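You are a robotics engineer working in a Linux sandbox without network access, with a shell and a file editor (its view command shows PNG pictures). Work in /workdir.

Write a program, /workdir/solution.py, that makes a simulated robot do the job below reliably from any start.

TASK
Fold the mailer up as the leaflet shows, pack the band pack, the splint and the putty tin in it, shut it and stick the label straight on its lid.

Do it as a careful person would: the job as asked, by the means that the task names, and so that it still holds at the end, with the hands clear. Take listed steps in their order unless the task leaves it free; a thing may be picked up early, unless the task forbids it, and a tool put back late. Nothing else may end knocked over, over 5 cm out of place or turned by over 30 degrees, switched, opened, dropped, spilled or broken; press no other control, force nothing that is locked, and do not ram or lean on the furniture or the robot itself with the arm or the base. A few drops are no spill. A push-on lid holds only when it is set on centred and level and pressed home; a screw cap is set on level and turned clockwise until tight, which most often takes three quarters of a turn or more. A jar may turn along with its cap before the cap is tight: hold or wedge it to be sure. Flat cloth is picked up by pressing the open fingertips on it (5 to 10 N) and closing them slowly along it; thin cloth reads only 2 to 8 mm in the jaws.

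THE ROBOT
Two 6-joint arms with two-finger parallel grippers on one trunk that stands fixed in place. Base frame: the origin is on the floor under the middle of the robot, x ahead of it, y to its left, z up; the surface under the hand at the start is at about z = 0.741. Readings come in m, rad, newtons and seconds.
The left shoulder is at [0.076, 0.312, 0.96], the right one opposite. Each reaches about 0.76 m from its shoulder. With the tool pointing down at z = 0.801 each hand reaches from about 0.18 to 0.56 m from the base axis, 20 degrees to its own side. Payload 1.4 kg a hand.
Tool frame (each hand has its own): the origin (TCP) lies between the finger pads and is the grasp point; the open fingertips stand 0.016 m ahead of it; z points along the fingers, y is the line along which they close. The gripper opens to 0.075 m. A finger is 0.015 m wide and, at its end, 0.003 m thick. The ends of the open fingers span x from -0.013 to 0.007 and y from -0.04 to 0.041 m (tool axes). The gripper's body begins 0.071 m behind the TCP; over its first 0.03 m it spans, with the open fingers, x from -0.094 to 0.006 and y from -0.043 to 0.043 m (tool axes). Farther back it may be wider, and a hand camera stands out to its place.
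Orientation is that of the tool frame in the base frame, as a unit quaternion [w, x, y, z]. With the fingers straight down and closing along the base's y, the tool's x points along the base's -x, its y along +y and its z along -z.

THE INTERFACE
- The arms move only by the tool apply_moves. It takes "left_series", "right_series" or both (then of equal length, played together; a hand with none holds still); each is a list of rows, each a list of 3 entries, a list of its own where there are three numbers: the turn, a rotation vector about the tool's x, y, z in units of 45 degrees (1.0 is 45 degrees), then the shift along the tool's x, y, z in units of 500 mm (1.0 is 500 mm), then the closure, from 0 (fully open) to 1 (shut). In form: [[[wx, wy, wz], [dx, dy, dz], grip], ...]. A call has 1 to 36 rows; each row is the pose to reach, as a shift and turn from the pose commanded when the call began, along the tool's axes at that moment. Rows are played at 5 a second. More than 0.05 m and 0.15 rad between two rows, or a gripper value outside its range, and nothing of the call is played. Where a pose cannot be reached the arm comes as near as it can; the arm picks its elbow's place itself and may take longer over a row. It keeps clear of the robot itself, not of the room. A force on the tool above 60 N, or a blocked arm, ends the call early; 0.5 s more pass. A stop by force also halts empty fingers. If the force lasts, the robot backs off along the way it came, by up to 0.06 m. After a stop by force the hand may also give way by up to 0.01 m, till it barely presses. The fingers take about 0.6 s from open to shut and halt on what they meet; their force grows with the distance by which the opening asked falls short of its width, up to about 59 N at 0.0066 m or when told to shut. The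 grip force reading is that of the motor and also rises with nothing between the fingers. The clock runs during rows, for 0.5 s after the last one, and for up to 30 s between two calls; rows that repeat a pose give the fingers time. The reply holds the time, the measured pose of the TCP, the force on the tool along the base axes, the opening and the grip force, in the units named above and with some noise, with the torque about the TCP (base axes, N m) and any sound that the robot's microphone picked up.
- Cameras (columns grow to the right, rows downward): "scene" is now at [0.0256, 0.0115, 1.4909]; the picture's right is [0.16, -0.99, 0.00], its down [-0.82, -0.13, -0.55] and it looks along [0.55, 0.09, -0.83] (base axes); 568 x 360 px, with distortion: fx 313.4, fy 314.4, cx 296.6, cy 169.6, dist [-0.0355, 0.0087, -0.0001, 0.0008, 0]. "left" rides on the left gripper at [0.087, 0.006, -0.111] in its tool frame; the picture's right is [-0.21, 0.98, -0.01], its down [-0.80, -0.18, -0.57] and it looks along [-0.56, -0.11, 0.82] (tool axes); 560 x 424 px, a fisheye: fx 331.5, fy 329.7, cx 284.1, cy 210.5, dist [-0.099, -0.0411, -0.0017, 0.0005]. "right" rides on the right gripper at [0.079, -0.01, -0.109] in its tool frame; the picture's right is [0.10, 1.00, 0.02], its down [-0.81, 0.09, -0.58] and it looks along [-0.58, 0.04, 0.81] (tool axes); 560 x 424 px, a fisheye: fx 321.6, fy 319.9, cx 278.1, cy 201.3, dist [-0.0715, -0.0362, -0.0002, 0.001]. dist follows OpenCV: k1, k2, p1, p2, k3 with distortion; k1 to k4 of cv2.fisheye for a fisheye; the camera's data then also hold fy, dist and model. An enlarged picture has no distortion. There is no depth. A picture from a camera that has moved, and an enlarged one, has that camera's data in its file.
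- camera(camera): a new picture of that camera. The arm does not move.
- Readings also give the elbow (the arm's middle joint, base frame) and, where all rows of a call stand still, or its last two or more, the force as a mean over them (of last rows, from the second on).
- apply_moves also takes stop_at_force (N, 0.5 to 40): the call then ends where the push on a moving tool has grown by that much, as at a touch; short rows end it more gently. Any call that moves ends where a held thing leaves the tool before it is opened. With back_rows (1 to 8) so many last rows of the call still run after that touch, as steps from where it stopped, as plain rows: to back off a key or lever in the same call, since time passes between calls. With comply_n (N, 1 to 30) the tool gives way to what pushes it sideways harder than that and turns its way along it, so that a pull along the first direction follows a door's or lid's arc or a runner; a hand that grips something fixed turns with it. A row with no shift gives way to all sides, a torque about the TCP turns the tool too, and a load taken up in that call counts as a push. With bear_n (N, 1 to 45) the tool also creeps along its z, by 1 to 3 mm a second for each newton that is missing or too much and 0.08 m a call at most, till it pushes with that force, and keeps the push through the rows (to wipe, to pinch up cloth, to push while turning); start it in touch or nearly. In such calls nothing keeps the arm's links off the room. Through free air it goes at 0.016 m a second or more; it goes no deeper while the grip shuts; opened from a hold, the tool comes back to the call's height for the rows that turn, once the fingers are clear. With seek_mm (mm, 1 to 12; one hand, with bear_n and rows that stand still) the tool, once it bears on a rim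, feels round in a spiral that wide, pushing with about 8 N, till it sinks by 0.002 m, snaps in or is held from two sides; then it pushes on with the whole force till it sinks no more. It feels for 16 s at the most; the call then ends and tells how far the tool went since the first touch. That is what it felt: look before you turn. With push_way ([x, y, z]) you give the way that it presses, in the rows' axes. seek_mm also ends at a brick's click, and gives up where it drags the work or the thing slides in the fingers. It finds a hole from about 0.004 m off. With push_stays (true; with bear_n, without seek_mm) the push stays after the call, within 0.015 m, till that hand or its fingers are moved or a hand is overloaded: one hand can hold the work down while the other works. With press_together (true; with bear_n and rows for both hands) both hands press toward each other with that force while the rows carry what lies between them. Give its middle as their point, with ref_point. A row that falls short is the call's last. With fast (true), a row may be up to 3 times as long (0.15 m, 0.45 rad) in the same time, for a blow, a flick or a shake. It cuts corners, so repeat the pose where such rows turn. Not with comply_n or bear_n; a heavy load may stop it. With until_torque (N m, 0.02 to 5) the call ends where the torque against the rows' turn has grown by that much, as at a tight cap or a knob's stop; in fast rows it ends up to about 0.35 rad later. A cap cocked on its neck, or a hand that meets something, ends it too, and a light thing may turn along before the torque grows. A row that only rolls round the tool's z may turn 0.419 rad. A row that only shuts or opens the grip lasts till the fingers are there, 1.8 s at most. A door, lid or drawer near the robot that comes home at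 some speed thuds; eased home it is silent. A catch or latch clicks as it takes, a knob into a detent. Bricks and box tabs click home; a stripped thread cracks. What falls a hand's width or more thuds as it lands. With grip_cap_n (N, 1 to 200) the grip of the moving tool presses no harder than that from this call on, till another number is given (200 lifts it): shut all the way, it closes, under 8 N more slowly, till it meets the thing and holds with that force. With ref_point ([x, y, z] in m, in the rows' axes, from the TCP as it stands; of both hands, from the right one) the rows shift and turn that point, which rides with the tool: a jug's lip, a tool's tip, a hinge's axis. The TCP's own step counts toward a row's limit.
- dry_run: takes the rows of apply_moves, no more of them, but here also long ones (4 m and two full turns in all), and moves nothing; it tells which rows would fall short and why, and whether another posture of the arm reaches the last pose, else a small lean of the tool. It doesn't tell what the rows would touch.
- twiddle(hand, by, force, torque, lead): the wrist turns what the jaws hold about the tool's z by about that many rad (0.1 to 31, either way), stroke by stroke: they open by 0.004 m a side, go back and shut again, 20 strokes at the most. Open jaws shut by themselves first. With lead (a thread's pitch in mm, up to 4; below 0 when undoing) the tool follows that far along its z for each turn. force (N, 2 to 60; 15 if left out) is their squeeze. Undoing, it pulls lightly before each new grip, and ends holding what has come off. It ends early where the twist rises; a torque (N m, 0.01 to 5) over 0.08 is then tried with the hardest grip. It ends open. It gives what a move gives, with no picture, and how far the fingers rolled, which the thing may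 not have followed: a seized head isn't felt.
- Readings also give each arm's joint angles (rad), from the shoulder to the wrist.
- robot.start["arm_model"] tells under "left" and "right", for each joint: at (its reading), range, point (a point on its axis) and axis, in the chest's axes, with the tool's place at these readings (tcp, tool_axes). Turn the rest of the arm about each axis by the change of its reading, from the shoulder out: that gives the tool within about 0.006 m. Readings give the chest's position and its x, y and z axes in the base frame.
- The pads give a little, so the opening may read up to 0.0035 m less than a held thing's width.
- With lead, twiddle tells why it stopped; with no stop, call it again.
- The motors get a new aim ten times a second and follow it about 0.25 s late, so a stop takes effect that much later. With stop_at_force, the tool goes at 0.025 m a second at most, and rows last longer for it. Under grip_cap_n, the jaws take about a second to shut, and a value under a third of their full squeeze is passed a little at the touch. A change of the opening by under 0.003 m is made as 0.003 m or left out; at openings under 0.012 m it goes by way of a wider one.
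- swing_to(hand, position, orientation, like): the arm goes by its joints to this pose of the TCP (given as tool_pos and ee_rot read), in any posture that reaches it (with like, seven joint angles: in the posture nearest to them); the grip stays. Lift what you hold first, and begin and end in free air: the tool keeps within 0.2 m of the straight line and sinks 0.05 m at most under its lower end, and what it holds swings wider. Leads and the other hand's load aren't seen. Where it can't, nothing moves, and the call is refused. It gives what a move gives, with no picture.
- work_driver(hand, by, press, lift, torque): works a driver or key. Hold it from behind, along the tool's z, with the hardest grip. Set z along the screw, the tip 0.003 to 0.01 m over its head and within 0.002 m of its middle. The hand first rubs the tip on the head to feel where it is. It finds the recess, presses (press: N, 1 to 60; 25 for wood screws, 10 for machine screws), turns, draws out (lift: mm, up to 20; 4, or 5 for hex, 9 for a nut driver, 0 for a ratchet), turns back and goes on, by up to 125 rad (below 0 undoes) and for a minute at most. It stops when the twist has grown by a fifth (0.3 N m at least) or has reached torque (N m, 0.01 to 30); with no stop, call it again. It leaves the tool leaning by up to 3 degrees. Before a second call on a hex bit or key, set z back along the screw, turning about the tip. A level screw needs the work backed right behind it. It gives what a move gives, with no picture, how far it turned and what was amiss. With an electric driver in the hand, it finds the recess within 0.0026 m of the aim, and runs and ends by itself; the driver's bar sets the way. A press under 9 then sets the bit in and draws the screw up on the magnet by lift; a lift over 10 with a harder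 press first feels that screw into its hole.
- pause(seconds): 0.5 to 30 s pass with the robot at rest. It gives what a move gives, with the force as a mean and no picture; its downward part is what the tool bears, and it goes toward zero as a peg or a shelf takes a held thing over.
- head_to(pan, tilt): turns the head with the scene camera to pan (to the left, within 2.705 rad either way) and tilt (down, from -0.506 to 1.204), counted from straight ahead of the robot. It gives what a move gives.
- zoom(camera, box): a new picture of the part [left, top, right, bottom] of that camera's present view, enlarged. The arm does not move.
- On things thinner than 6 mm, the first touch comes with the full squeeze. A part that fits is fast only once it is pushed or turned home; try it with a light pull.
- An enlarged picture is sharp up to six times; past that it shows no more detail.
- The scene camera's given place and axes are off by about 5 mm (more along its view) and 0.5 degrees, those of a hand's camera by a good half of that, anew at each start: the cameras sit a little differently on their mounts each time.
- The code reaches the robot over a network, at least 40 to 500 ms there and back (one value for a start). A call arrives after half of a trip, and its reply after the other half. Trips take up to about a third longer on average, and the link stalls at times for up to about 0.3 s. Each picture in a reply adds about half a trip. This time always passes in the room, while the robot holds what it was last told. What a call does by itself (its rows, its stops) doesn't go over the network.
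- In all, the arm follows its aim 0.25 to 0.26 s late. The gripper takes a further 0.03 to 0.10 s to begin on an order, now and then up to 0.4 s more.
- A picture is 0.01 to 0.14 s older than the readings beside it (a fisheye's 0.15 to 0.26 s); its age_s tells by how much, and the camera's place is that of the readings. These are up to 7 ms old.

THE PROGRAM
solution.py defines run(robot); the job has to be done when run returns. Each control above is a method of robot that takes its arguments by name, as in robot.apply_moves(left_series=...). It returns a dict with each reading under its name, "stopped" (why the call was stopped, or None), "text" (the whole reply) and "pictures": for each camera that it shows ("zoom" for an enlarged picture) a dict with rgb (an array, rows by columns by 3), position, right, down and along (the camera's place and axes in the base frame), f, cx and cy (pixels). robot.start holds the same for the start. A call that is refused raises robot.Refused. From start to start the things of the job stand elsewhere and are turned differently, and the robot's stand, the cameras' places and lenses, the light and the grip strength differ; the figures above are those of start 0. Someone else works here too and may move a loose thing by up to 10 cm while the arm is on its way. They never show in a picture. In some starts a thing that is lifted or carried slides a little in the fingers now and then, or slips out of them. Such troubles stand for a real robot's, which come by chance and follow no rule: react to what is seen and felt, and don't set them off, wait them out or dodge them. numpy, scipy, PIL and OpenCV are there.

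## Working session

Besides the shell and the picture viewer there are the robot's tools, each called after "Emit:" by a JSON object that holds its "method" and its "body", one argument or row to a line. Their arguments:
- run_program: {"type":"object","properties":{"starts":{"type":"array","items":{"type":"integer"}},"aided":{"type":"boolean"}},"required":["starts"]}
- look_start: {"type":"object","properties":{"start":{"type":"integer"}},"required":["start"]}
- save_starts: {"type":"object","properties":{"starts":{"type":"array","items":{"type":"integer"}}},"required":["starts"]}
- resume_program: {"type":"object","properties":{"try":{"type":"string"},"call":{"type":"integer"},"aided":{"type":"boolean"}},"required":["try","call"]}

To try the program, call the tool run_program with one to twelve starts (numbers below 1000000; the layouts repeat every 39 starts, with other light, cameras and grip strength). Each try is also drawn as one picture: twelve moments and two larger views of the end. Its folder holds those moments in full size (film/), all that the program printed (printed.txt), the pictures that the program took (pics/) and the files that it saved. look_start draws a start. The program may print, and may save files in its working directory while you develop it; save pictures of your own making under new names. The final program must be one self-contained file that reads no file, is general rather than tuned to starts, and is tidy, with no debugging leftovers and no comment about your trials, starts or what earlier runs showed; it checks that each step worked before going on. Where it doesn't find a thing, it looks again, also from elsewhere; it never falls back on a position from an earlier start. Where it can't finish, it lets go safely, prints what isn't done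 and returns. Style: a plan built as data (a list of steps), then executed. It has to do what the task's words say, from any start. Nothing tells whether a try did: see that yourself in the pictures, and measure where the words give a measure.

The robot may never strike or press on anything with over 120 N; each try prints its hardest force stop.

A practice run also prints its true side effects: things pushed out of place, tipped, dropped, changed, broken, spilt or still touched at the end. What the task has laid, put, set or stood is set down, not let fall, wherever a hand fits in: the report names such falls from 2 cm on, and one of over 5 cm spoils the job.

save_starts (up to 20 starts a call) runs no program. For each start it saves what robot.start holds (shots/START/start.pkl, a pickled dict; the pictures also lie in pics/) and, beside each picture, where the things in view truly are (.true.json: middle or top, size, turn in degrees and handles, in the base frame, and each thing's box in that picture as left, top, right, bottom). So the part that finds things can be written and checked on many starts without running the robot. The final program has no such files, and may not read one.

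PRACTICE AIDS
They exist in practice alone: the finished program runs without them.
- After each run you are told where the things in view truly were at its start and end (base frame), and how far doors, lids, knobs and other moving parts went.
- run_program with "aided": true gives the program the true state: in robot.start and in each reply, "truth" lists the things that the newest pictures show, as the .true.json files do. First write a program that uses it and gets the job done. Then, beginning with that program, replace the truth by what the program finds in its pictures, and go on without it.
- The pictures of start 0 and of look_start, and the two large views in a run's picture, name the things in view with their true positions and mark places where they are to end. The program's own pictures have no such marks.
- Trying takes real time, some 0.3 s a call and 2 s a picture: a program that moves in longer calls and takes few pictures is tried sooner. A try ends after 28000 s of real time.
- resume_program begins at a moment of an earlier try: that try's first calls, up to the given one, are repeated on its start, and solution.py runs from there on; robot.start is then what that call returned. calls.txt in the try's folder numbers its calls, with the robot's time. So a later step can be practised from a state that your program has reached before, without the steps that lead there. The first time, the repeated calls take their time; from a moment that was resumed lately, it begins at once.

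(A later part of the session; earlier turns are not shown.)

```bash
cd /workdir && cat src/motion.py
```

```text
# ---------------------------------------------------------------- keeping clear

FULL_OPENING = 75 * MM
DRAWN_BACK = pose(None, -0.055 * EZ)


def arm_balls(hand, q):
    """Balls that cover an arm from its upper arm to its wrist: centres and radii."""
    _, points, lines = forward(hand, q)
    shoulder, elbow, knuckle, wrist = (points[..., j, :] for j in (1, 2, 3, 4))
    crook = elbow + 0.055 * unit(np.cross(knuckle - elbow, lines[..., 2, :]))
    centres = [wrist - 0.01 * lines[..., 4, :], wrist - 0.07 * lines[..., 4, :], knuckle]
    centres += [knuckle + (crook - knuckle) * s for s in (0.25, 0.5, 0.75, 1)] + [elbow, (shoulder + 2 * elbow) / 3]
    return np.stack(centres, -2), np.array([44, 46, 54, 40, 40, 45, 50, 58, 52]) * MM


def gripper_balls(T, closure):
    half = (1 - closure) * FULL_OPENING / 2 / MM
    balls = [(-44, 0, -115, 40), (86, 0, -122, 20), (50, 0, -122, 12), (15, 0, -122, 12)]
    for s in (-1, 1):
        balls += [(x, s * max(20, half + 10), -70, 33) for x in (-15, -72)]
        balls += [(-20, s * half, -32, 28), (-3, s * half, 2, 14)]
    balls = np.array(balls) * MM
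    return apply(T, balls[:, :3]), balls[:, 3]


def whole_arm(hand, T, closure):
    """Balls for an arm and its gripper at one or more poses, in one list."""
    T = np.reshape(T, (-1, 4, 4))
    (a, ra), (b, rb) = arm_balls(hand, solve_arm(hand, T)[0]), gripper_balls(T, closure)
    return np.concatenate([a, b], 1).reshape(-1, 3), np.tile(np.concatenate([ra, rb]), len(T))


def from_gripper(x, y, z, closure):
    """Roughly how far points in the tool's frame are from the gripper, all in mm."""
    half = (1 - closure) * FULL_OPENING / 2 / MM
    out, ahead, wide = np.abs(y) - half, z - 16, np.abs(x + 44) - 51
    finger = np.maximum.reduce([-out, out - 27, 0.94 * (out - 2.5) + 0.35 * ahead, wide, ahead, -66 - z,
                                0.79 * ahead - 0.61 * (x + 7)])
    plate = np.maximum.reduce([wide, np.abs(y) - 43, np.abs(z + 76) - 14])
    motor = np.maximum(np.sqrt((x + 47) ** 2 + y ** 2) - 34, np.abs(z + 120) - 35)
    camera = np.sqrt((x - np.clip(x, -20, 86)) ** 2 + y ** 2 + (z + 122) ** 2) - np.clip(x / 4, 8, 20)
    return np.minimum.reduce([finger, plate, motor, camera]), np.sqrt(x ** 2 + out ** 2 + ahead ** 2)


def nearest(centres, radii, points, reach=0.0):
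    """For each set of balls, its least distance from points (or from balls with the radii in reach)."""
    flat, points = centres.reshape(-1, 3).astype(np.float32), points.astype(np.float32)
    squares = (flat ** 2).sum(1)[:, None] - 2 * flat @ points.T + (points ** 2).sum(1)
    least = (np.sqrt(np.maximum(squares, 0)) - np.float32(reach)).min(1)
    return (least.reshape(centres.shape[:2]) - radii).min(1)


class Room:
    """What one arm has to keep clear of: the table, points of things, the other arm and the robot's trunk."""

    def __init__(self, arm, table, points, other):
        self.arm, self.hand, self.load, self.table, self.points, self.other = arm, arm.hand, arm.load, table, points, other

    def from_other_arm(self, T, closure):
        (arm, arm_radii), (tool, tool_radii) = arm_balls(self.hand, solve_arm(self.hand, T)[0]), gripper_balls(T, closure)
        return nearest(np.concatenate([arm, tool], 1), np.concatenate([arm_radii, tool_radii]), *self.other)

    def from_robot(self, T, closure):
        """The least gap to the other arm and the trunk. The robot guards its trunk by the poses that it reads."""
        q = self.arm.read_joints(T)
        parts = np.concatenate([apply(forward(self.hand, q)[0], np.array([(-44, 0, -85), (86, 0, -122)]) * MM),
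                                arm_balls(self.hand, q)[0][:, [0, 2, 3, 4]]], 1)
        trunk = np.maximum(parts[..., 0] - (0.225, 0.182, 0.185, 0.205, 0.2, 0.195), parts[..., 2] - 0.96).min(1)
        return np.minimum(self.from_other_arm(T, closure), trunk) - self.arm.wariness

    def clearance(self, T, closure, touching=False):
        """The least gap at each pose. A touching tool is forgiven what is close to its fingertips."""
        arm, arm_radii = arm_balls(self.hand, solve_arm(self.hand, T)[0])
        half = (1 - closure) * FULL_OPENING / 2 / MM
        corners = [(x, s * y, z) for x in (7, -95) for s in (-1, 1) for y, z in ((half + 27, -50), (43, -66))]
        corners += [(104, 0, -118), (90, 0, -104)] + ([] if touching else [(0, -half, 17), (0, half, 17)])
        gaps = np.minimum(apply(T, np.array(corners) * MM)[..., 2].min(1), (arm[..., 2] - arm_radii).min(1))
        gaps -= self.table + CARD
        gaps = np.minimum(gaps, self.from_robot(T, closure))
        left = np.flatnonzero(gaps > -0.02) if len(self.points) else []
        for first in range(0, len(left), 100):
            some = left[first:first + 100]
            back = inverse(T[some]).astype(np.float32) / np.float32(MM)
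            x, y, z = np.moveaxis(back[:, :3, :3] @ self.points.T.astype(np.float32) + back[:, :3, 3:], 1, 0)
            away, from_tips = from_gripper(x, y, z, closure)
            if touching:
                away += np.maximum(0, 16 - 0.3 * from_tips)
            gaps[some] = np.minimum.reduce([gaps[some], away.min(1) * MM,
                                            nearest(arm[some, :6], arm_radii[:6], self.points)])
        if self.load and len(self.points) and not touching:
            gaps = np.minimum(gaps, nearest(T[:, None, :3, 3], self.load, self.points))
        return gaps

    def route(self, start, goal, closure, random):
        """Joint vectors of a free way between two poses."""
        ends = np.array([start, goal])
        end_joints, end_gaps = solve_arm(self.hand, ends)[0], self.clearance(ends, closure)
        weights = np.array([0.4, 0.4, 0.3, 0.2, 0.2, 0.12])

        def free(a, b, margin):
            q = np.linspace(a, b, 3 + int(np.linalg.norm((b - a) * weights) / 0.012))
            off_ends = np.linalg.norm((q[:, None] - end_joints) * weights, axis=2)
            wanted = np.minimum(margin, (end_gaps - 0.002 + 0.08 * off_ends).min(1))
            return np.all(self.clearance(forward(self.hand, q)[0], closure) >= wanted)

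        if free(*end_joints, 0.015):
            return end_joints
        for count, spread, margin in ((60, 0.05, 0.015), (200, 0.09, 0.015), (300, 0.04, 0.008), (400, 0.1, 0.004)):
            shares = np.clip(random.uniform(-0.5, 1.5, (count, 1)), 0, 1)
            T = forward(self.hand, end_joints[0] + shares * (end_joints[1] - end_joints[0]))[0]
            T[:, :3, 3] += (random.normal(0, 0.5, (count, 3)) + random.uniform(0, 2.5, (count, 1)) * EZ
                            - random.uniform(0, 1.5, (count, 1)) * T[:, :3, 2]) * spread
            T[:, :3, :3] = T[:, :3, :3] @ rot(random.normal(0, 2 * spread, (count, 3)))
            q, room = solve_arm(self.hand, T)
            nodes = np.vstack([end_joints, q[(room > 0.05) & (self.clearance(T, closure) > margin)]])
            lengths = np.linalg.norm((nodes[:, None] - nodes) * weights, axis=2) + 0.01
            lengths[0, 1] = lengths[1, 0] = 0
            tried = set()
            for _ in range(150):
                before = dijkstra(lengths, indices=1, return_predecessors=True)[1]
                if before[0] < 0:
                    break
                way = [0]
                while way[-1] != 1:
                    way.append(before[way[-1]])
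                for a, b in zip(way, way[1:]):
                    if (a, b) not in tried and not free(nodes[a], nodes[b], margin):
                        lengths[a, b] = lengths[b, a] = 0
                        for node in {a, b} - {0, 1}:
                            lengths[node] *= 1.15
                            lengths[:, node] *= 1.15
                        break
                    tried.add((a, b))
                else:
                    return nodes[way]
        raise Trouble(f"the {self.hand} hand has no free way")


def _turns():
    """Tool orientations spread over all that point down or sideways."""
    turns = []
    for tilt, count in ((0, 1), (12, 8), (24, 12), (35, 16), (45, 24), (54, 24), (66, 24), (78, 24), (90, 24)):
        for lean in np.arange(count) * 2 * math.pi / count:
            tip_over = rot(tilt * DEG * np.array([math.cos(lean), math.sin(lean), 0]))
            turns += [tip_over @ rot(EZ * heading * DEG) @ axes(-EZ, EX) for heading in range(0, 360, 15)]
    return np.array(turns)


TURNS = _turns()


@dataclass
class Stop:
    """A station of a stroke: the tool poses that would do there, in the work's frame, and what each costs."""

    poses: np.ndarray
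    costs: np.ndarray
    angles: dict = field(default_factory=dict)  # the mailer's creases by then
    force: tuple = (0, 0, 0)  # to push with
    at: tuple = TIP  # the point of the tool that pushes
    without: tuple = ()  # what may be brushed
    closure: float = 1.0
    speed: float = 0.07  # of the way to it
    grasps: np.ndarray = None  # for each pose, the number of its grasp: that stays the same from stop to stop
    draws_back: bool = False  # whether the open fingers have to come or go along their own line here
    swing: float = 42  # how far the tool may turn on the way to it


def closure_for(opening):
    return 1 - opening * MM / FULL_OPENING


def touch(point, normal=None, like=None, finger=None, turns=TURNS, **more):
    """A stop with the fingertips at a point (mm), lying on a surface with this normal.

    like gives each orientation a cost. Of open fingers, the one that lies toward finger is meant.
    """
    costs = like(turns) if like else np.zeros(len(turns))
    turns, costs = turns[np.isfinite(costs)], costs[np.isfinite(costs)]
    place, thickness = np.asarray(point) * MM - turns @ TIP, 2.5 * MM
    if finger is not None:
        thickness /= 2
        half = (1 - more["closure"]) * FULL_OPENING / 2 + thickness
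        place -= turns[:, :, 1] * (half * np.sign(turns[:, :, 1] @ finger))[:, None]
    if normal is not None:
        place += np.outer(np.abs(normal @ turns) @ [8 * MM, thickness, 0], normal)
    return Stop(pose(turns, place), costs, **more)


def either(stops, dislike=1.0):
    """One stop with the poses of several; the earlier ones are liked better."""
    return replace(stops[0], grasps=None, poses=np.vstack([stop.poses for stop in stops]),
                   costs=np.concatenate([stop.costs + dislike * k for k, stop in enumerate(stops)]))


def pinching(stops):
    return [replace(stop, draws_back=k in (0, len(stops) - 1)) for k, stop in enumerate(stops)]


def near(axis, way, degrees, both_ways=False):
    """A liking for orientations with a tool axis (0, 1, 2) along a way, or either way; none beyond so many degrees."""
    def cost(turns):
        cosine = turns[:, :, axis] @ unit(way)
        off = np.arccos(np.clip(np.abs(cosine) if both_ways else cosine, -1, 1)) / (degrees * DEG)
        return np.where(off < 1, off ** 2, np.inf)
    return cost


def both(*likings):
    return lambda turns: sum(liking(turns) for liking in likings)


def plan_stroke(frame, stops, rooms):
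    """A pose for each stop, such that the arm stays in reach, keeps clear and turns little; with their cost."""
    trail, total, last, last_grasps = [], None, None, None
    for stop, room in zip(stops, rooms):
        T = frame @ stop.poses
        q, reach = solve_arm(room.hand, T)
        cost = stop.costs + 0.1 * q[:, 4] ** 4 + 6 * np.minimum(0, SIDE[room.hand] * T[:, 1, 2]) ** 2
        if np.any(stop.force):
            pushed = pushing(room.hand, T, frame[:3, :3] @ stop.force, stop.at)
            reach = np.minimum(reach, solve_arm(room.hand, pushed)[1])
            cost += (gap(T, pushed)[0] / 0.12) ** 2
        cost += np.where(reach > 0.04, (np.maximum(0, 0.3 - reach) / 0.2) ** 2, np.inf)
        kept = np.flatnonzero(np.isfinite(cost))
        before = np.zeros(len(kept), int)
        if last is not None and len(kept):
            cosine = (T[kept, :3, :3].reshape(-1, 9) @ last.reshape(-1, 9).T - 1) / 2
            ways = np.where(cosine > math.cos(stop.swing * DEG), 8 * (1 - cosine) * (42 / stop.swing) ** 2 + total, np.inf)
            if stop.grasps is not None and last_grasps is not None:
                ways[stop.grasps[kept, None] != last_grasps] = np.inf
            cost[kept] += ways.min(1)
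            before, kept = ways.argmin(1)[np.isfinite(cost[kept])], kept[np.isfinite(cost[kept])]
        gaps = room.clearance(T[kept], stop.closure, touching=True) if len(kept) else np.zeros(0)
        if stop.draws_back and len(kept):
            gaps = np.minimum(gaps, room.clearance(T[kept] @ DRAWN_BACK, closure_for(44), touching=True))
        if np.any(stop.force) and len(kept):
            gaps = np.minimum(gaps, room.from_robot(pushed[kept], stop.closure))
        cost = cost[kept] + (np.maximum(0, 0.014 - gaps) / 0.006) ** 2
        best = [k for k in np.argsort(cost)[:500] if gaps[k] > 0]
        if not best:
            lack = "no room" if len(kept) else "no reach"
            raise Trouble(f"the {room.hand} hand has {lack} at stop {len(trail)} of its stroke")
        total, chosen = cost[best], kept[best]
        last, last_grasps = T[chosen, :3, :3], None if stop.grasps is None else stop.grasps[chosen]
        trail.append((T[chosen], before[best]))
    poses, k = [], 0
    for T, before in reversed(trail):
        poses.append(T[k])
        k = before[k]
    return np.array(poses[::-1]), float(total[0])


# ---------------------------------------------------------------- moving

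class Arm:
    """One arm: what it was told, what it reads, and how its true pose differs from the read one."""

    # wrist zeros, turn and shift of the base, sag of four joints, play of two, turn and shift of the camera
    USUAL = np.array([0] * 9 + [0.0005, 0.0002, 0.0005, 0.0003, 0.0025, 0.0015] + [0] * 6, float)
    SPREAD = np.array([0.04] * 3 + [0.011] * 3 + [0.009] * 3 + [0.0003, 0.0003, 0.002, 0.001, 0.0015, 0.001]
                      + [0.005] * 3 + [0.003] * 3)

    def __init__(self, hand, start):
        self.hand = hand
        self.errors = self.USUAL
        self.load = 0.0  # radius of what it carries
        self.wariness = 0.0  # a wider berth for the robot itself, after it has balked
        self.update(start)
        self.closure = float(np.clip(1 - self.opening / FULL_OPENING, 0, 1))
        self.told = self.sent = self.read
        self.trend = np.zeros(6)
        self.mount = inverse(self.read) @ View(start["pictures"][hand]).given

    def update(self, reply):
        self.read = read_pose(reply, self.hand)
        self.opening = reply[self.hand + "_opening"]
        self.force = np.array(reply[self.hand + "_contact_force"])

    def send(self, read):
        """The pose to send for a wanted reading: each joint is led by as much as its friction holds it back."""
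        before, q = solve_arm(self.hand, np.array([self.told, read]))[0]
        self.trend = np.clip(self.trend + (q - before) / 0.004, -1, 1)
        led = forward(self.hand, q + JOINT_LAG * self.trend)[0]
        self.told, self.sent = read, blend(self.sent, led, 1 / max(1, *np.divide(gap(self.sent, led), (0.049, 0.147))))
        return self.sent

    @staticmethod
    def _bend(torques, errors):
        bend = np.zeros_like(torques)
        bend[..., 3:] += errors[:3]
        bend[..., 1:5] += errors[9:13] * torques[..., 1:5]
        bend[..., 3:5] += errors[13:15] * np.tanh(torques[..., 3:5] / 0.1)
        return bend

    def _base(self, errors):
        return pose(None, errors[6:9]) @ about(ARM_BASE[self.hand], errors[3:6])

    def true_at(self, q, torques, errors):
        return self._base(errors) @ forward(self.hand, q + self._bend(torques, errors))[0]

    def to_true(self, read):
        q = solve_arm(self.hand, read)[0]
        return self.true_at(q, gravity_torques(self.hand, q), self.errors)

    def read_joints(self, true):
        q = solve_arm(self.hand, inverse(self._base(self.errors)) @ true)[0]
        return np.clip(q - self._bend(gravity_torques(self.hand, q), self.errors), JOINT_LOW + 0.02, JOINT_HIGH - 0.02)

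    def to_read(self, true):
        return forward(self.hand, self.read_joints(true))[0]

    def camera_mount(self, errors=None):
        errors = self.errors if errors is None else errors
        return self.mount @ pose(rot(errors[15:18]), errors[18:21])

    @property
    def at(self):
        return self.to_true(self.read)

    @property
    def aim(self):
        return self.to_true(self.told)


class Rig:
    """The robot, moved by true poses of its tools."""

    def __init__(self, robot):
        self.robot = robot
        self.arms = {hand: Arm(hand, robot.start) for hand in HANDS}
        self.reply = robot.start
        self.heard = ""

    def note(self, reply):
        self.reply = reply
        self.heard += reply["text"]
        for arm in self.arms.values():
            arm.update(reply)
        return reply

    def wait(self, seconds=0.5):
        self.note(self.robot.pause(seconds=seconds))

    def come_to_rest(self, hand):
        """After a stop, makes the commanded pose known again: it becomes the one that is read."""
        arm, read = self.arms[hand], self.arms[hand].read
        with contextlib.suppress(self.robot.Refused):
            self.note(self.robot.swing_to(hand=hand, position=read[:3, 3].tolist(), orientation=quaternion(read),
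                                          like=reading_from_joints(hand, solve_arm(hand, read)[0])))
        arm.told = arm.sent = read

    def move(self, paths, speed=0.1, **options):
        """Plays paths of equal length together: {hand: [pose or (pose, closure), ...]}."""
        return self.play(self.rows_along({hand: [(self.arms[hand].to_read(goal[0]), goal[1]) if isinstance(goal, tuple)
                                                 else (self.arms[hand].to_read(goal), None) for goal in path]
                                          for hand, path in paths.items()}, speed), **options)

    def rows_along(self, paths, speed):
        rows = {hand: [] for hand in paths}
        last = {hand: (self.arms[hand].told, self.arms[hand].closure) for hand in paths}
        for goals, pace in zip(zip(*paths.values()), np.broadcast_to(speed, len(next(iter(paths.values()))))):
            goals = {hand: (T, last[hand][1] if closure is None else closure) for hand, (T, closure) in zip(paths, goals)}
            gaps = np.array([gap(last[hand][0], goals[hand][0]) for hand in paths])
            count = max(1, math.ceil(5 * np.max(gaps / [pace, 0.5]) - 0.05))
            shares = np.arange(1, count + 1) / count
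            for hand in paths:
                (A, a), (B, b) = last[hand], goals[hand]
                rows[hand] += zip(blend(A, B, shares), a + (b - a) * shares)
            last = goals
        return rows

    def follow(self, hand, joints, closure):
        """Goes through joint vectors as briskly as rows allow; the fingers move half way."""
        q = np.vstack([np.linspace(a, b, 200) for a, b in zip(joints, joints[1:])])
        T = forward(hand, q)[0]
        shifts, turns = gap(T[:-1], T[1:])
        rows = np.cumsum(np.maximum(shifts / 0.033, turns / 0.105))
        count = max(1, math.ceil(rows[-1]))
        chosen = np.searchsorted(rows, rows[-1] * np.arange(1, count + 1) / count - 1e-9) + 1
        closures = [self.arms[hand].closure] * (count // 2) + [closure] * count
        return self.play({hand: list(zip(self.arms[hand].to_read(T[chosen]), closures))})

    def play(self, rows, slips=4, **options):
        """Plays rows of read poses and closures; tells whether all were played to the full.

        Card that only brushes both fingers stops the robot like a lost thing: so many such slips are passed over.
        """
        total = len(next(iter(rows.values())))
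        size = math.ceil(total / math.ceil(total / 36))
        for first in range(0, total, size):
            series, before = {}, {hand: dict(vars(self.arms[hand])) for hand in rows}
            for hand, steps in rows.items():
                arm, steps = self.arms[hand], steps[first:first + size]
                moves = inverse(arm.sent) @ np.array([arm.send(T) for T, _ in steps])
                series[hand + "_series"] = [[(rotvec(T[:3, :3]) / (45 * DEG)).tolist(), (T[:3, 3] / 0.5).tolist(),
                                             float(np.clip(closure, 0, 1))] for T, (_, closure) in zip(moves, steps)]
                arm.closure = steps[-1][1]
            try:
                reply = self.note(self.robot.apply_moves(**series, **options))
            except self.robot.Refused as refusal:
                for hand in rows:
                    vars(self.arms[hand]).update(before[hand])
                raise Trouble(f"a move was refused: {refusal}") from refusal
            if not reply["stopped"] and "out of reach" not in reply["text"]:
                continue
            for arm in self.arms.values():
                arm.wariness += 0.008 * bool(re.search("would meet|near the", reply["text"]) and arm.wariness < 0.02)
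            wanted = {hand: [(arm.told, arm.closure)] for hand, arm in self.arms.items()}
            slipped = re.search(r"row (\d+).*left the tool", reply["text"])
            for hand in HANDS if slipped else rows:
                if reply["stopped"] or f"{hand} hand out of reach" in reply["text"]:
                    self.come_to_rest(hand)
            if not (slipped and slips):
                return False
            rest = {hand: steps[min(first + int(slipped[1]), total) - 1:] for hand, steps in rows.items()}
            wanted.update({hand: steps[:1] for hand, steps in rest.items()})
            return self.play(self.rows_along(wanted, 0.16), slips - 1) and self.play(rest, slips - 1, **options)
        return True

    def grip(self, hand, closure, **options):
        return self.play({hand: [(self.arms[hand].told, closure)] * 2}, **options)

    def release(self, hand, closure):
        """Opens the fingers and only then lifts the cap on their force, as they are slow to begin."""
        self.grip(hand, closure)
        self.grip(hand, closure, grip_cap_n=200)
```

```bash
cd /workdir && for s in 275 286 279 304 291 276; do echo == $s; W=330 sh s.sh 150_start$s "bend the lid" "stick the label" | head -14; done; grep -n "^STEP.*\(bend the\|shut the\|fold the\)" runs/150_start{275,286,279,304,291}/log.txt | cut -c1-110
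```

```text
== 275
@#525] bend lid's wings (0); MOVED putty tin [-2 0 0] 360 ; MOVED putty tin [1 -2 0] -359 ; MOVED putty tin [-1 1 0] 359 ; Lw=50 Rw=50
#537] bend tuck flap (0); MOVED splint [-1 0 0] 360 ; MOVED mailer [20 4 0] 2 ; MOVED band pack [16 4 0] 2 ; MOVED splint [20 4 0] -358 ; MOVED putty tin [17 4 0] -357 ; MOVED mailer [-8 -3 0] -2 ; MOVED band pack [-5 -3 0] -2 ; MOVED splint [-9 -3 0] 358 ; MOVED putty tin [-7 -3 0] 357 ; lid=5 tuck=38(!34) Lw=47 Rw=48
#547] fold tuck flap (0); MOVED splint [-3 0 0] -360 ; MOVED mailer [-20 3 0] 2 ; MOVED band pack [-22 3 0] 2 ; MOVED splint [-18 2 0] 2 ; MOVED putty tin [-20 2 0] -358 ; MOVED mailer [-7 1 0] 1 ; MOVED band pack [-8 1 0] 1 ; MOVED splint [-6 0 0] 1 ; MOVED putty tin [-6 0 0] 1 ; lid=4 tuck=36 Lw=47 Rw=49
#557] fold tuck flap (1); MOVED mailer [-28 0 0] 3 ; MOVED band pack [-32 -1 0] -357 ; MOVED splint [-24 -1 0] 3 ; MOVED putty tin [-29 1 0] 4 ; lid=4 tuck=35 Lw=46 Rw=49
#567] fold tuck flap (2); MOVED band pack [-6 0 7] -2 pinch>clamp>grip; MOVED splint [-3 -3 6] -5 pinch>clamp>grip; MOVED putty tin [-5 -2 7] -1 pinch>clamp>grip; MOVED band pack [70 -9 -7] 354 ; MOVED splint [57 -10 -6] 354 ; MOVED putty tin [63 -9 -7] 354 ; DRAG 3 to [420 38 747] -90; tuck=36 Lw=47 Rw=50; MOVED mailer [-5 -1 0
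#587] fold tuck flap (3); MOVED mailer [-37 -5 0] 8 ; MOVED band pack [-43 -3 0] -353 ; MOVED splint [-28 -4 0] -353 ; MOVED putty tin [-32 -2 0] 7 ; MOVED mailer [-7 1 0] 2 ; MOVED band pack [-8 1 0] 2 ; MOVED splint [-4 2 0] 2 ; MOVED putty tin [-6 1 0] 2 ; lid=4 tuck=35 Lw=45 Rw=49
#597] fold tuck flap (4); MOVED band pack [68 18 0] 346 ; MOVED splint [38 16 0] 346 ; MOVED putty tin [53 15 0] 346 ; DRAG 3 to [410 50 747] -91; lid=3 tuck=35 Lw=45 Rw=49; MOVED mailer [-17 1 0] 5 ; MOVED band pack [-22 1 0] 5 ; MOVED splint [-12 0 0] -356 ; MOVED putty tin [-16 1 0] -355 ; MOVED mailer [-5 -4 0] 0 ; MOVED ban

== 286
@#562] bend lid's wings (0); MOVED band pack [0 -1 0] 7 ; MOVED splint [15 0 -1] -353 ; MOVED putty tin [8 0 -1] 7 ; DRAG 2 to [410 55 753] -86; lid=-7; lid=-7 Lw=49 Rw=51
#583] bend tuck flap (0); MOVED mailer [39 1 0] -1 ; MOVED band pack [40 2 0] -1 ; MOVED splint [37 1 0] -2 ; MOVED putty tin [39 1 0] -1 ; MOVED mailer [-17 0 0] 4 ; MOVED band pack [-19 0 0] 3 ; MOVED splint [-13 1 0] 4 ; MOVED putty tin [-16 1 0] 3 ; tuck=39(!28) Lw=55(!49) Rw=56
#593] fold tuck flap (0); MOVED band pack [-3 -2 7] -2 pinch>clamp>grip; MOVED splint [0 -2 7] -3 pinch>clamp>grip; MOVED putty tin [-4 -2 8] -2 pinch>clamp>grip; MOVED band pack [-12 -13 -6] -7 ; MOVED splint [-27 -13 -6] 353 ; MOVED putty tin [-19 -13 -7] -7 ; DRAG 2 to [410 40 753] -90; tuck=39(!28) Lw=55(!49) Rw=57(!51); MOV
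#612] fold tuck flap (1); MOVED band pack [-6 -3 7] -3 pinch>clamp>grip; MOVED splint [-1 -4 8] -4 pinch>clamp>grip; MOVED putty tin [-4 -3 8] -3 pinch>clamp>grip; MOVED band pack [41 8 -7] -8 ; MOVED splint [24 6 -8] 352 ; MOVED putty tin [33 6 -8] -8 ; DRAG 3 to [410 40 753] -90; tuck=38 Lw=53 Rw=55(!51); MOVED mailer [-14 -6 
#631] fold tuck flap (2); MOVED splint [-2 -1 0] 360 ; MOVED mailer [-9 5 0] -1 ; MOVED band pack [-8 5 0] -2 ; MOVED splint [-12 5 0] -2 ; MOVED putty tin [-10 5 0] -2 ; MOVED mailer [-19 1 0] -4 fold_tuck>work_flaps>wait; MOVED band pack [-16 1 0] -3 fold_tuck>work_flaps>wait; MOVED splint [-23 0 0] -3 fold_tuck>work_flaps>wai
#641] fold tuck flap (3); MOVED band pack [-6 0 6] -2 pinch>clamp>grip; MOVED splint [-3 -1 7] -348 pinch>clamp>grip; MOVED putty tin [-5 -4 8] -4 pinch>clamp>grip; MOVED band pack [57 -5 -6] 6 ; MOVED splint [70 -5 -7] 6 ; MOVED putty tin [64 -5 -8] 5 ; DRAG 3 to [402 31 753] -91; tuck=32 Lw=48 Rw=50; MOVED splint [-5 0 0] -1 ;
#660] fold tuck flap (4); MOVED band pack [-6 0 6] -2 pinch>clamp>grip; MOVED splint [3 -4 8] -4 pinch>clamp>grip; MOVED putty tin [-4 0 7] -1 pinch>clamp>grip; MOVED band pack [51 -15 -6] 11 ; MOVED splint [76 -14 -8] -349 ; MOVED putty tin [64 -15 -7] 11 ; DRAG 3 to [418 25 753] -90; tuck=38 Lw=49 Rw=51; MOVED splint [-4 -1 0]

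== 279
@#448] bend lid's wings (0); Lw=50 Rw=49
#460] bend tuck flap (0); MOVED mailer [17 2 0] 3 ; MOVED band pack [19 2 0] 3 ; MOVED splint [13 2 0] 3 ; MOVED putty tin [16 2 0] 3 ; MOVED mailer [-10 -1 0] -3 ; MOVED band pack [-12 -2 0] -2 ; MOVED splint [-8 -1 0] -3 ; MOVED putty tin [-10 -2 0] -2 ; lid=4 tuck=34 Lw=49 Rw=48
#470] fold tuck flap (0); MOVED mailer [11 -2 0] -1 ; MOVED band pack [8 -2 0] -1 ; MOVED splint [11 -2 0] -1 ; MOVED putty tin [9 -2 0] 0 ; lid=4 tuck=69 Lw=49 Rw=48
#480] fold left wing (0); MOVED band pack [-5 -3 9] -5 pinch>clamp>grip; MOVED splint [1 -3 7] -4 pinch>clamp>grip; MOVED putty tin [-13 1 7] -1 pinch>clamp>grip; MOVED band pack [-11 4 -7] 8 ; MOVED splint [-27 4 -7] 8 ; MOVED putty tin [-19 3 -7] 8 ; DRAG 2 to [410 40 731] -90; lid=3 tuck=68 Lw=49 Rw=48; tuck=69 Lw=87 Rw=48
#506] fold right wing (0); MOVED mailer [1 9 0] -3 trying>step_back>travel>follow; MOVED band pack [-2 8 0] -3 trying>step_back>travel>follow; MOVED splint [3 9 0] -3 trying>step_back>travel>follow; MOVED putty tin [1 8 0] -2 trying>step_back>travel>follow; tuck=69 Lw=88 Rw=89
#522] shut lid (0); MOVED mailer [6 -2 0] -1 ; MOVED band pack [5 -2 0] -1 ; MOVED splint [7 -2 0] -1 ; MOVED putty tin [6 -2 0] -1 ; MOVED mailer [25 1 0] -5 ; MOVED band pack [18 0 0] -5 ; MOVED splint [30 0 0] -4 ; MOVED putty tin [24 0 0] -5 ; MOVED mailer [-5 -1 0] 1 ; MOVED splint [-6 -1 0] 1 ; MOVED putty tin [-5 -1 0] 1 
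#536] shut lid (1); MOVED mailer [32 -8 0] -2 ; MOVED band pack [30 -9 0] -2 ; MOVED splint [34 -7 0] -2 ; MOVED putty tin [31 -8 0] -1 ; MOVED mailer [5 -1 0] -1 ; MOVED band pack [4 0 0] 0 ; MOVED splint [6 0 0] 0 ; MOVED putty tin [5 0 0] -1 ; MOVED mailer [10 -2 0] -1 ; MOVED band pack [7 -2 0] -1 ; MOVED splint [10 -2 0] -2
#544] shut lid (2); MOVED mailer [31 -9 0] -6 ; MOVED band pack [24 -10 0] -6 ; MOVED splint [37 -9 0] -6 ; MOVED putty tin [30 -8 0] -6 ; MOVED mailer [-4 0 0] 1 ; MOVED splint [-4 2 0] 1 ; MOVED putty tin [-4 1 0] 1 ; MOVED mailer [-7 3 0] 1 ; MOVED band pack [-5 2 0] 1 ; MOVED splint [-8 3 0] 2 ; MOVED putty tin [-6 3 0] 2 ; 
#554] shut lid (3); MOVED mailer [33 -9 0] -6 ; MOVED band pack [25 -7 0] -6 ; MOVED splint [40 -9 0] -6 ; MOVED putty tin [33 -9 0] -6 ; MOVED mailer [-10 5 0] 2 ; MOVED band pack [-6 4 0] 2 ; MOVED splint [-12 6 0] 3 ; MOVED putty tin [-10 5 0] 2 ; lid=56
#563] shut lid (4); MOVED mailer [34 -9 0] -3 ; MOVED band pack [28 -8 0] -3 ; MOVED splint [38 -10 0] -4 ; MOVED putty tin [34 -9 0] -4 ; MOVED mailer [-11 6 0] 2 ; MOVED band pack [-7 5 0] 2 ; MOVED splint [-12 6 0] 2 ; MOVED putty tin [-10 5 0] 2 ; lid=56;PRINT NOT DONE;

== 304
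@#590] bend lid's wings (0); MOVED band pack [-23 48 0] 1 ; MOVED splint [-20 47 0] 1 ; MOVED putty tin [-22 48 0] 2 ; DRAG 3 to [410 40 747] -90; ; Lw=51 Rw=49
#611] bend tuck flap (0); MOVED mailer [21 4 0] 2 ; MOVED band pack [18 3 0] 3 ; MOVED splint [22 2 0] 3 ; MOVED putty tin [19 3 0] 2 ; MOVED mailer [-8 -3 0] -2 ; MOVED band pack [-7 -2 0] -3 ; MOVED splint [-10 -1 0] -2 ; MOVED putty tin [-8 -2 0] -2 ; lid=4 tuck=38 Lw=49 Rw=48
#621] fold tuck flap (0); MOVED mailer [13 1 0] -3 ; MOVED band pack [16 0 0] -3 ; MOVED splint [10 0 0] -4 ; MOVED putty tin [13 -1 0] -4 ; MOVED mailer [-6 0 0] 2 ; MOVED band pack [-7 0 0] 2 ; MOVED splint [-4 -1 0] 2 ; MOVED putty tin [-6 0 0] 3 ; lid=4 tuck=67 Lw=50 Rw=49
#631] fold left wing (0); MOVED mailer [2 -20 0] 6 trying>step_back>travel>follow; MOVED band pack [-3 -18 0] 5 trying>step_back>travel>follow; MOVED splint [7 -20 0] 5 trying>step_back>travel>follow; MOVED putty tin [2 -17 0] 5 trying>step_back>travel>follow; tuck=66 Lw=87 Rw=49
#648] fold right wing (0); MOVED mailer [1 18 0] -5 trying>step_back>travel>follow; MOVED band pack [4 18 0] -4 trying>step_back>travel>follow; MOVED splint [-4 17 0] -4 trying>step_back>travel>follow; MOVED putty tin [0 17 0] -4 trying>step_back>travel>follow; tuck=66 Lw=87 Rw=88
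#664] shut lid (0); MOVED mailer [7 2 0] -3 ; MOVED band pack [11 1 0] -3 ; MOVED splint [5 1 0] -3 ; MOVED putty tin [8 0 0] -3 ; MOVED mailer [15 0 0] -3 ; MOVED band pack [16 -1 0] -3 ; MOVED splint [12 -1 0] -3 ; MOVED putty tin [13 -1 0] -3 ; MOVED mailer [9 -1 0] -3 ; MOVED band pack [12 -1 0] -3 ; MOVED splint [6 -1 0] -3
#678] shut lid (1); MOVED mailer [33 -8 0] -2 ; MOVED band pack [34 -6 0] -1 ; MOVED splint [31 -8 0] -2 ; MOVED putty tin [32 -8 0] -1 ; MOVED mailer [8 -2 0] 0 ; MOVED band pack [8 -3 0] -1 ; MOVED splint [7 -3 0] 0 ; MOVED putty tin [7 -2 0] -1 ; MOVED mailer [10 -2 0] -2 ; MOVED band pack [10 -1 0] -1 ; MOVED splint [7 -1 0]
#686] shut lid (2); MOVED mailer [33 -10 0] -3 ; MOVED band pack [36 -10 0] -4 ; MOVED splint [28 -10 0] -3 ; MOVED putty tin [32 -11 0] -4 ; MOVED mailer [6 0 0] -1 ; MOVED band pack [6 0 0] -1 ; MOVED splint [5 0 0] -1 ; MOVED putty tin [4 0 0] -1 ; MOVED mailer [10 -3 0] -1 ; MOVED band pack [10 -2 0] -1 ; MOVED splint [7 -2 
#694] shut lid (3);PRINT Could not shut lid: left hand has no reach at stop 16 of its stroke @shut_lid>plan>plan_stroke.; lid=50
#695] shut lid (4);PRINT Could not shut lid: left hand has no reach at stop 16 of its stroke @shut_lid>plan>plan_stroke.; lid=50;PRINT NOT DONE;

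== 291
@#540] bend lid's wings (0); MOVED band pack [4 -1 0] 1 ; lid=9 Lw=48 Rw=50
#552] bend tuck flap (0); MOVED mailer [5 3 0] 1 ; MOVED band pack [4 2 0] 1 ; MOVED putty tin [3 3 0] 1 ; lid=12 tuck=37 Lw=47 Rw=49
#562] fold tuck flap (0); MOVED mailer [12 1 0] 0 ; MOVED band pack [11 1 0] 0 ; MOVED splint [11 0 0] 0 ; MOVED putty tin [11 0 0] 0 ; lid=12 tuck=72 Lw=47 Rw=49
#572] fold left wing (0); MOVED band pack [-7 -5 8] -6 pinch>clamp>grip; MOVED splint [-5 -2 7] -4 pinch>clamp>grip; MOVED putty tin [-2 -5 8] -7 pinch>clamp>grip; MOVED band pack [-22 -1 -6] -1 ; MOVED splint [-20 -1 -6] -1 ; MOVED putty tin [-22 -1 -6] 0 ; DRAG 2 to [397 70 750] -90; lid=10 tuck=72 Lw=47 Rw=49; lid=9 tuck=72 L
#597] fold right wing (0); MOVED mailer [0 11 0] -3 trying>step_back>travel>follow; MOVED band pack [-3 9 0] -3 trying>step_back>travel>follow; MOVED splint [3 10 0] -3 trying>step_back>travel>follow; MOVED putty tin [-1 9 0] -2 trying>step_back>travel>follow; lid=9 tuck=72 Lw=90 Rw=92
#614] shut lid (0); MOVED band pack [-6 -4 8] -2 pinch>clamp>grip; MOVED splint [-5 -3 7] -6 pinch>clamp>grip; MOVED putty tin [-3 -7 8] -8 pinch>clamp>grip; MOVED band pack [11 -58 -8] 3 ; MOVED splint [6 -58 -7] 3 ; MOVED putty tin [9 -58 -8] 3 ; DRAG 3 to [410 25 750] -90; lid=9 tuck=74 Lw=90 Rw=90; MOVED mailer [5 0 0] -1 ; 
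#635] shut lid (1); MOVED mailer [31 -3 0] -2 ; MOVED band pack [27 -4 0] -1 ; MOVED splint [33 -3 0] -2 ; MOVED putty tin [30 -4 0] -2 ; MOVED mailer [-5 -1 0] 1 ; MOVED splint [-6 -2 0] 1 ; MOVED putty tin [-4 -2 0] 1 ; MOVED mailer [-13 3 0] 2 ; MOVED band pack [-10 3 0] 2 ; MOVED splint [-14 4 0] 2 ; MOVED putty tin [-12 4 0
#645] shut lid (2); MOVED mailer [29 -3 0] -4 ; MOVED band pack [23 -2 0] -4 ; MOVED splint [34 -2 0] -5 ; MOVED putty tin [28 -4 0] -5 ; MOVED mailer [-7 -1 0] 2 ; MOVED band pack [-4 -1 0] 2 ; MOVED splint [-8 -1 0] 2 ; MOVED putty tin [-6 -1 0] 2 ; MOVED mailer [-15 5 0] 3 ; MOVED band pack [-10 4 0] 3 ; MOVED splint [-17 5 0
#655] shut lid (3); MOVED mailer [31 -2 0] -4 ; MOVED band pack [25 -1 0] -4 ; MOVED splint [34 -1 0] -4 ; MOVED putty tin [30 -2 0] -4 ; MOVED mailer [-7 -1 0] 2 ; MOVED band pack [-4 -1 0] 2 ; MOVED splint [-8 -1 0] 2 ; MOVED putty tin [-6 0 0] 1 ; MOVED mailer [-13 2 0] 3 ; MOVED band pack [-9 2 0] 3 ; MOVED splint [-15 3 0] 
#665] shut lid (4); MOVED mailer [33 0 0] -2 ; MOVED band pack [29 0 0] -2 ; MOVED splint [34 0 0] -2 ; MOVED putty tin [32 -1 0] -2 ; MOVED mailer [-7 -1 0] 1 ; MOVED band pack [-5 -1 0] 1 ; MOVED splint [-8 -1 0] 2 ; MOVED putty tin [-7 -1 0] 1 ; MOVED mailer [-13 2 0] 2 ; MOVED band pack [-10 2 0] 2 ; MOVED splint [-15 2 0] 1

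== 276
@#498] bend lid's wings (0); Lw=51 Rw=50
#510] bend tuck flap (0); lid=3 tuck=42 Lw=50 Rw=49
#520] fold tuck flap (0); tuck=76 Lw=51 Rw=49
#530] fold left wing (0); tuck=77 Lw=92 Rw=50
#546] fold right wing (0); tuck=77 Lw=89 Rw=87
#563] shut lid (0); MOVED mailer [7 0 0] 0 ; MOVED band pack [5 -1 0] -1 ; MOVED splint [8 2 0] -1 ; MOVED putty tin [7 0 0] -1 ; lid=90;

runs/150_start275/log.txt:110:STEP [1129s #525] bend the lid's wings (0) cpu 93
runs/150_start275/log.txt:115:STEP [1167s #537] bend the tuck flap (0) cpu 94
runs/150_start275/log.txt:126:STEP [1197s #547] fold the tuck flap (0) cpu 95
runs/150_start275/log.txt:137:STEP [1225s #557] fold the tuck flap (1) cpu 97
runs/150_start275/log.txt:143:STEP [1253s #567] fold the tuck flap (2) cpu 99
runs/150_start275/log.txt:165:STEP [1303s #587] fold the tuck flap (3) cpu 102
runs/150_start275/log.txt:175:STEP [1331s #597] fold the tuck flap (4) cpu 104
runs/150_start286/log.txt:122:STEP [1252s #562] bend the lid's wings (0) cpu 106
runs/150_start286/log.txt:130:STEP [1308s #583] bend the tuck flap (0) cpu 109
runs/150_start286/log.txt:140:STEP [1339s #593] fold the tuck flap (0) cpu 110
runs/150_start286/log.txt:162:STEP [1387s #612] fold the tuck flap (1) cpu 114
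runs/150_start286/log.txt:180:STEP [1436s #631] fold the tuck flap (2) cpu 117
runs/150_start286/log.txt:195:STEP [1465s #641] fold the tuck flap (3) cpu 119
runs/150_start286/log.txt:215:STEP [1516s #660] fold the tuck flap (4) cpu 122
runs/150_start279/log.txt:96:STEP [1043s #448] bend the lid's wings (0) cpu 85
runs/150_start279/log.txt:98:STEP [1081s #460] bend the tuck flap (0) cpu 86
runs/150_start279/log.txt:108:STEP [1112s #470] fold the tuck flap (0) cpu 87
runs/150_start279/log.txt:114:STEP [1141s #480] fold the left wing (0) cpu 89
runs/150_start279/log.txt:124:STEP [1207s #506] fold the right wing (0) cpu 92
runs/150_start279/log.txt:130:STEP [1252s #522] shut the lid (0) cpu 94
runs/150_start279/log.txt:151:STEP [1293s #536] shut the lid (1) cpu 100
runs/150_start279/log.txt:173:STEP [1324s #544] shut the lid (2) cpu 104
runs/150_start279/log.txt:190:STEP [1358s #554] shut the lid (3) cpu 107
runs/150_start279/log.txt:204:STEP [1389s #563] shut the lid (4) cpu 110
runs/150_start304/log.txt:130:STEP [1283s #590] bend the lid's wings (0) cpu 96
runs/150_start304/log.txt:137:STEP [1343s #611] bend the tuck flap (0) cpu 99
runs/150_start304/log.txt:147:STEP [1374s #621] fold the tuck flap (0) cpu 100
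runs/150_start304/log.txt:157:STEP [1403s #631] fold the left wing (0) cpu 102
runs/150_start304/log.txt:163:STEP [1449s #648] fold the right wing (0) cpu 104
runs/150_start304/log.txt:169:STEP [1493s #664] shut the lid (0) cpu 106
runs/150_start304/log.txt:193:STEP [1536s #678] shut the lid (1) cpu 111
runs/150_start304/log.txt:215:STEP [1567s #686] shut the lid (2) cpu 115
runs/150_start304/log.txt:237:STEP [1598s #694] shut the lid (3) cpu 118
runs/150_start304/log.txt:242:STEP [1598s #695] shut the lid (4) cpu 120
runs/150_start291/log.txt:298:STEP [1167s #540] bend the lid's wings (0) cpu 113
runs/150_start291/log.txt:301:STEP [1205s #552] bend the tuck flap (0) cpu 115
runs/150_start291/log.txt:308:STEP [1235s #562] fold the tuck flap (0) cpu 116
runs/150_start291/log.txt:314:STEP [1262s #572] fold the left wing (0) cpu 118
runs/150_start291/log.txt:326:STEP [1326s #597] fold the right wing (0) cpu 121
runs/150_start291/log.txt:332:STEP [1369s #614] shut the lid (0) cpu 123
runs/150_start291/log.txt:355:STEP [1428s #635] shut the lid (1) cpu 131
runs/150_start291/log.txt:372:STEP [1460s #645] shut the lid (2) cpu 134
runs/150_start291/log.txt:390:STEP [1492s #655] shut the lid (3) cpu 138
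runs/150_start291/log.txt:408:STEP [1525s #665] shut the lid (4) cpu 141
```

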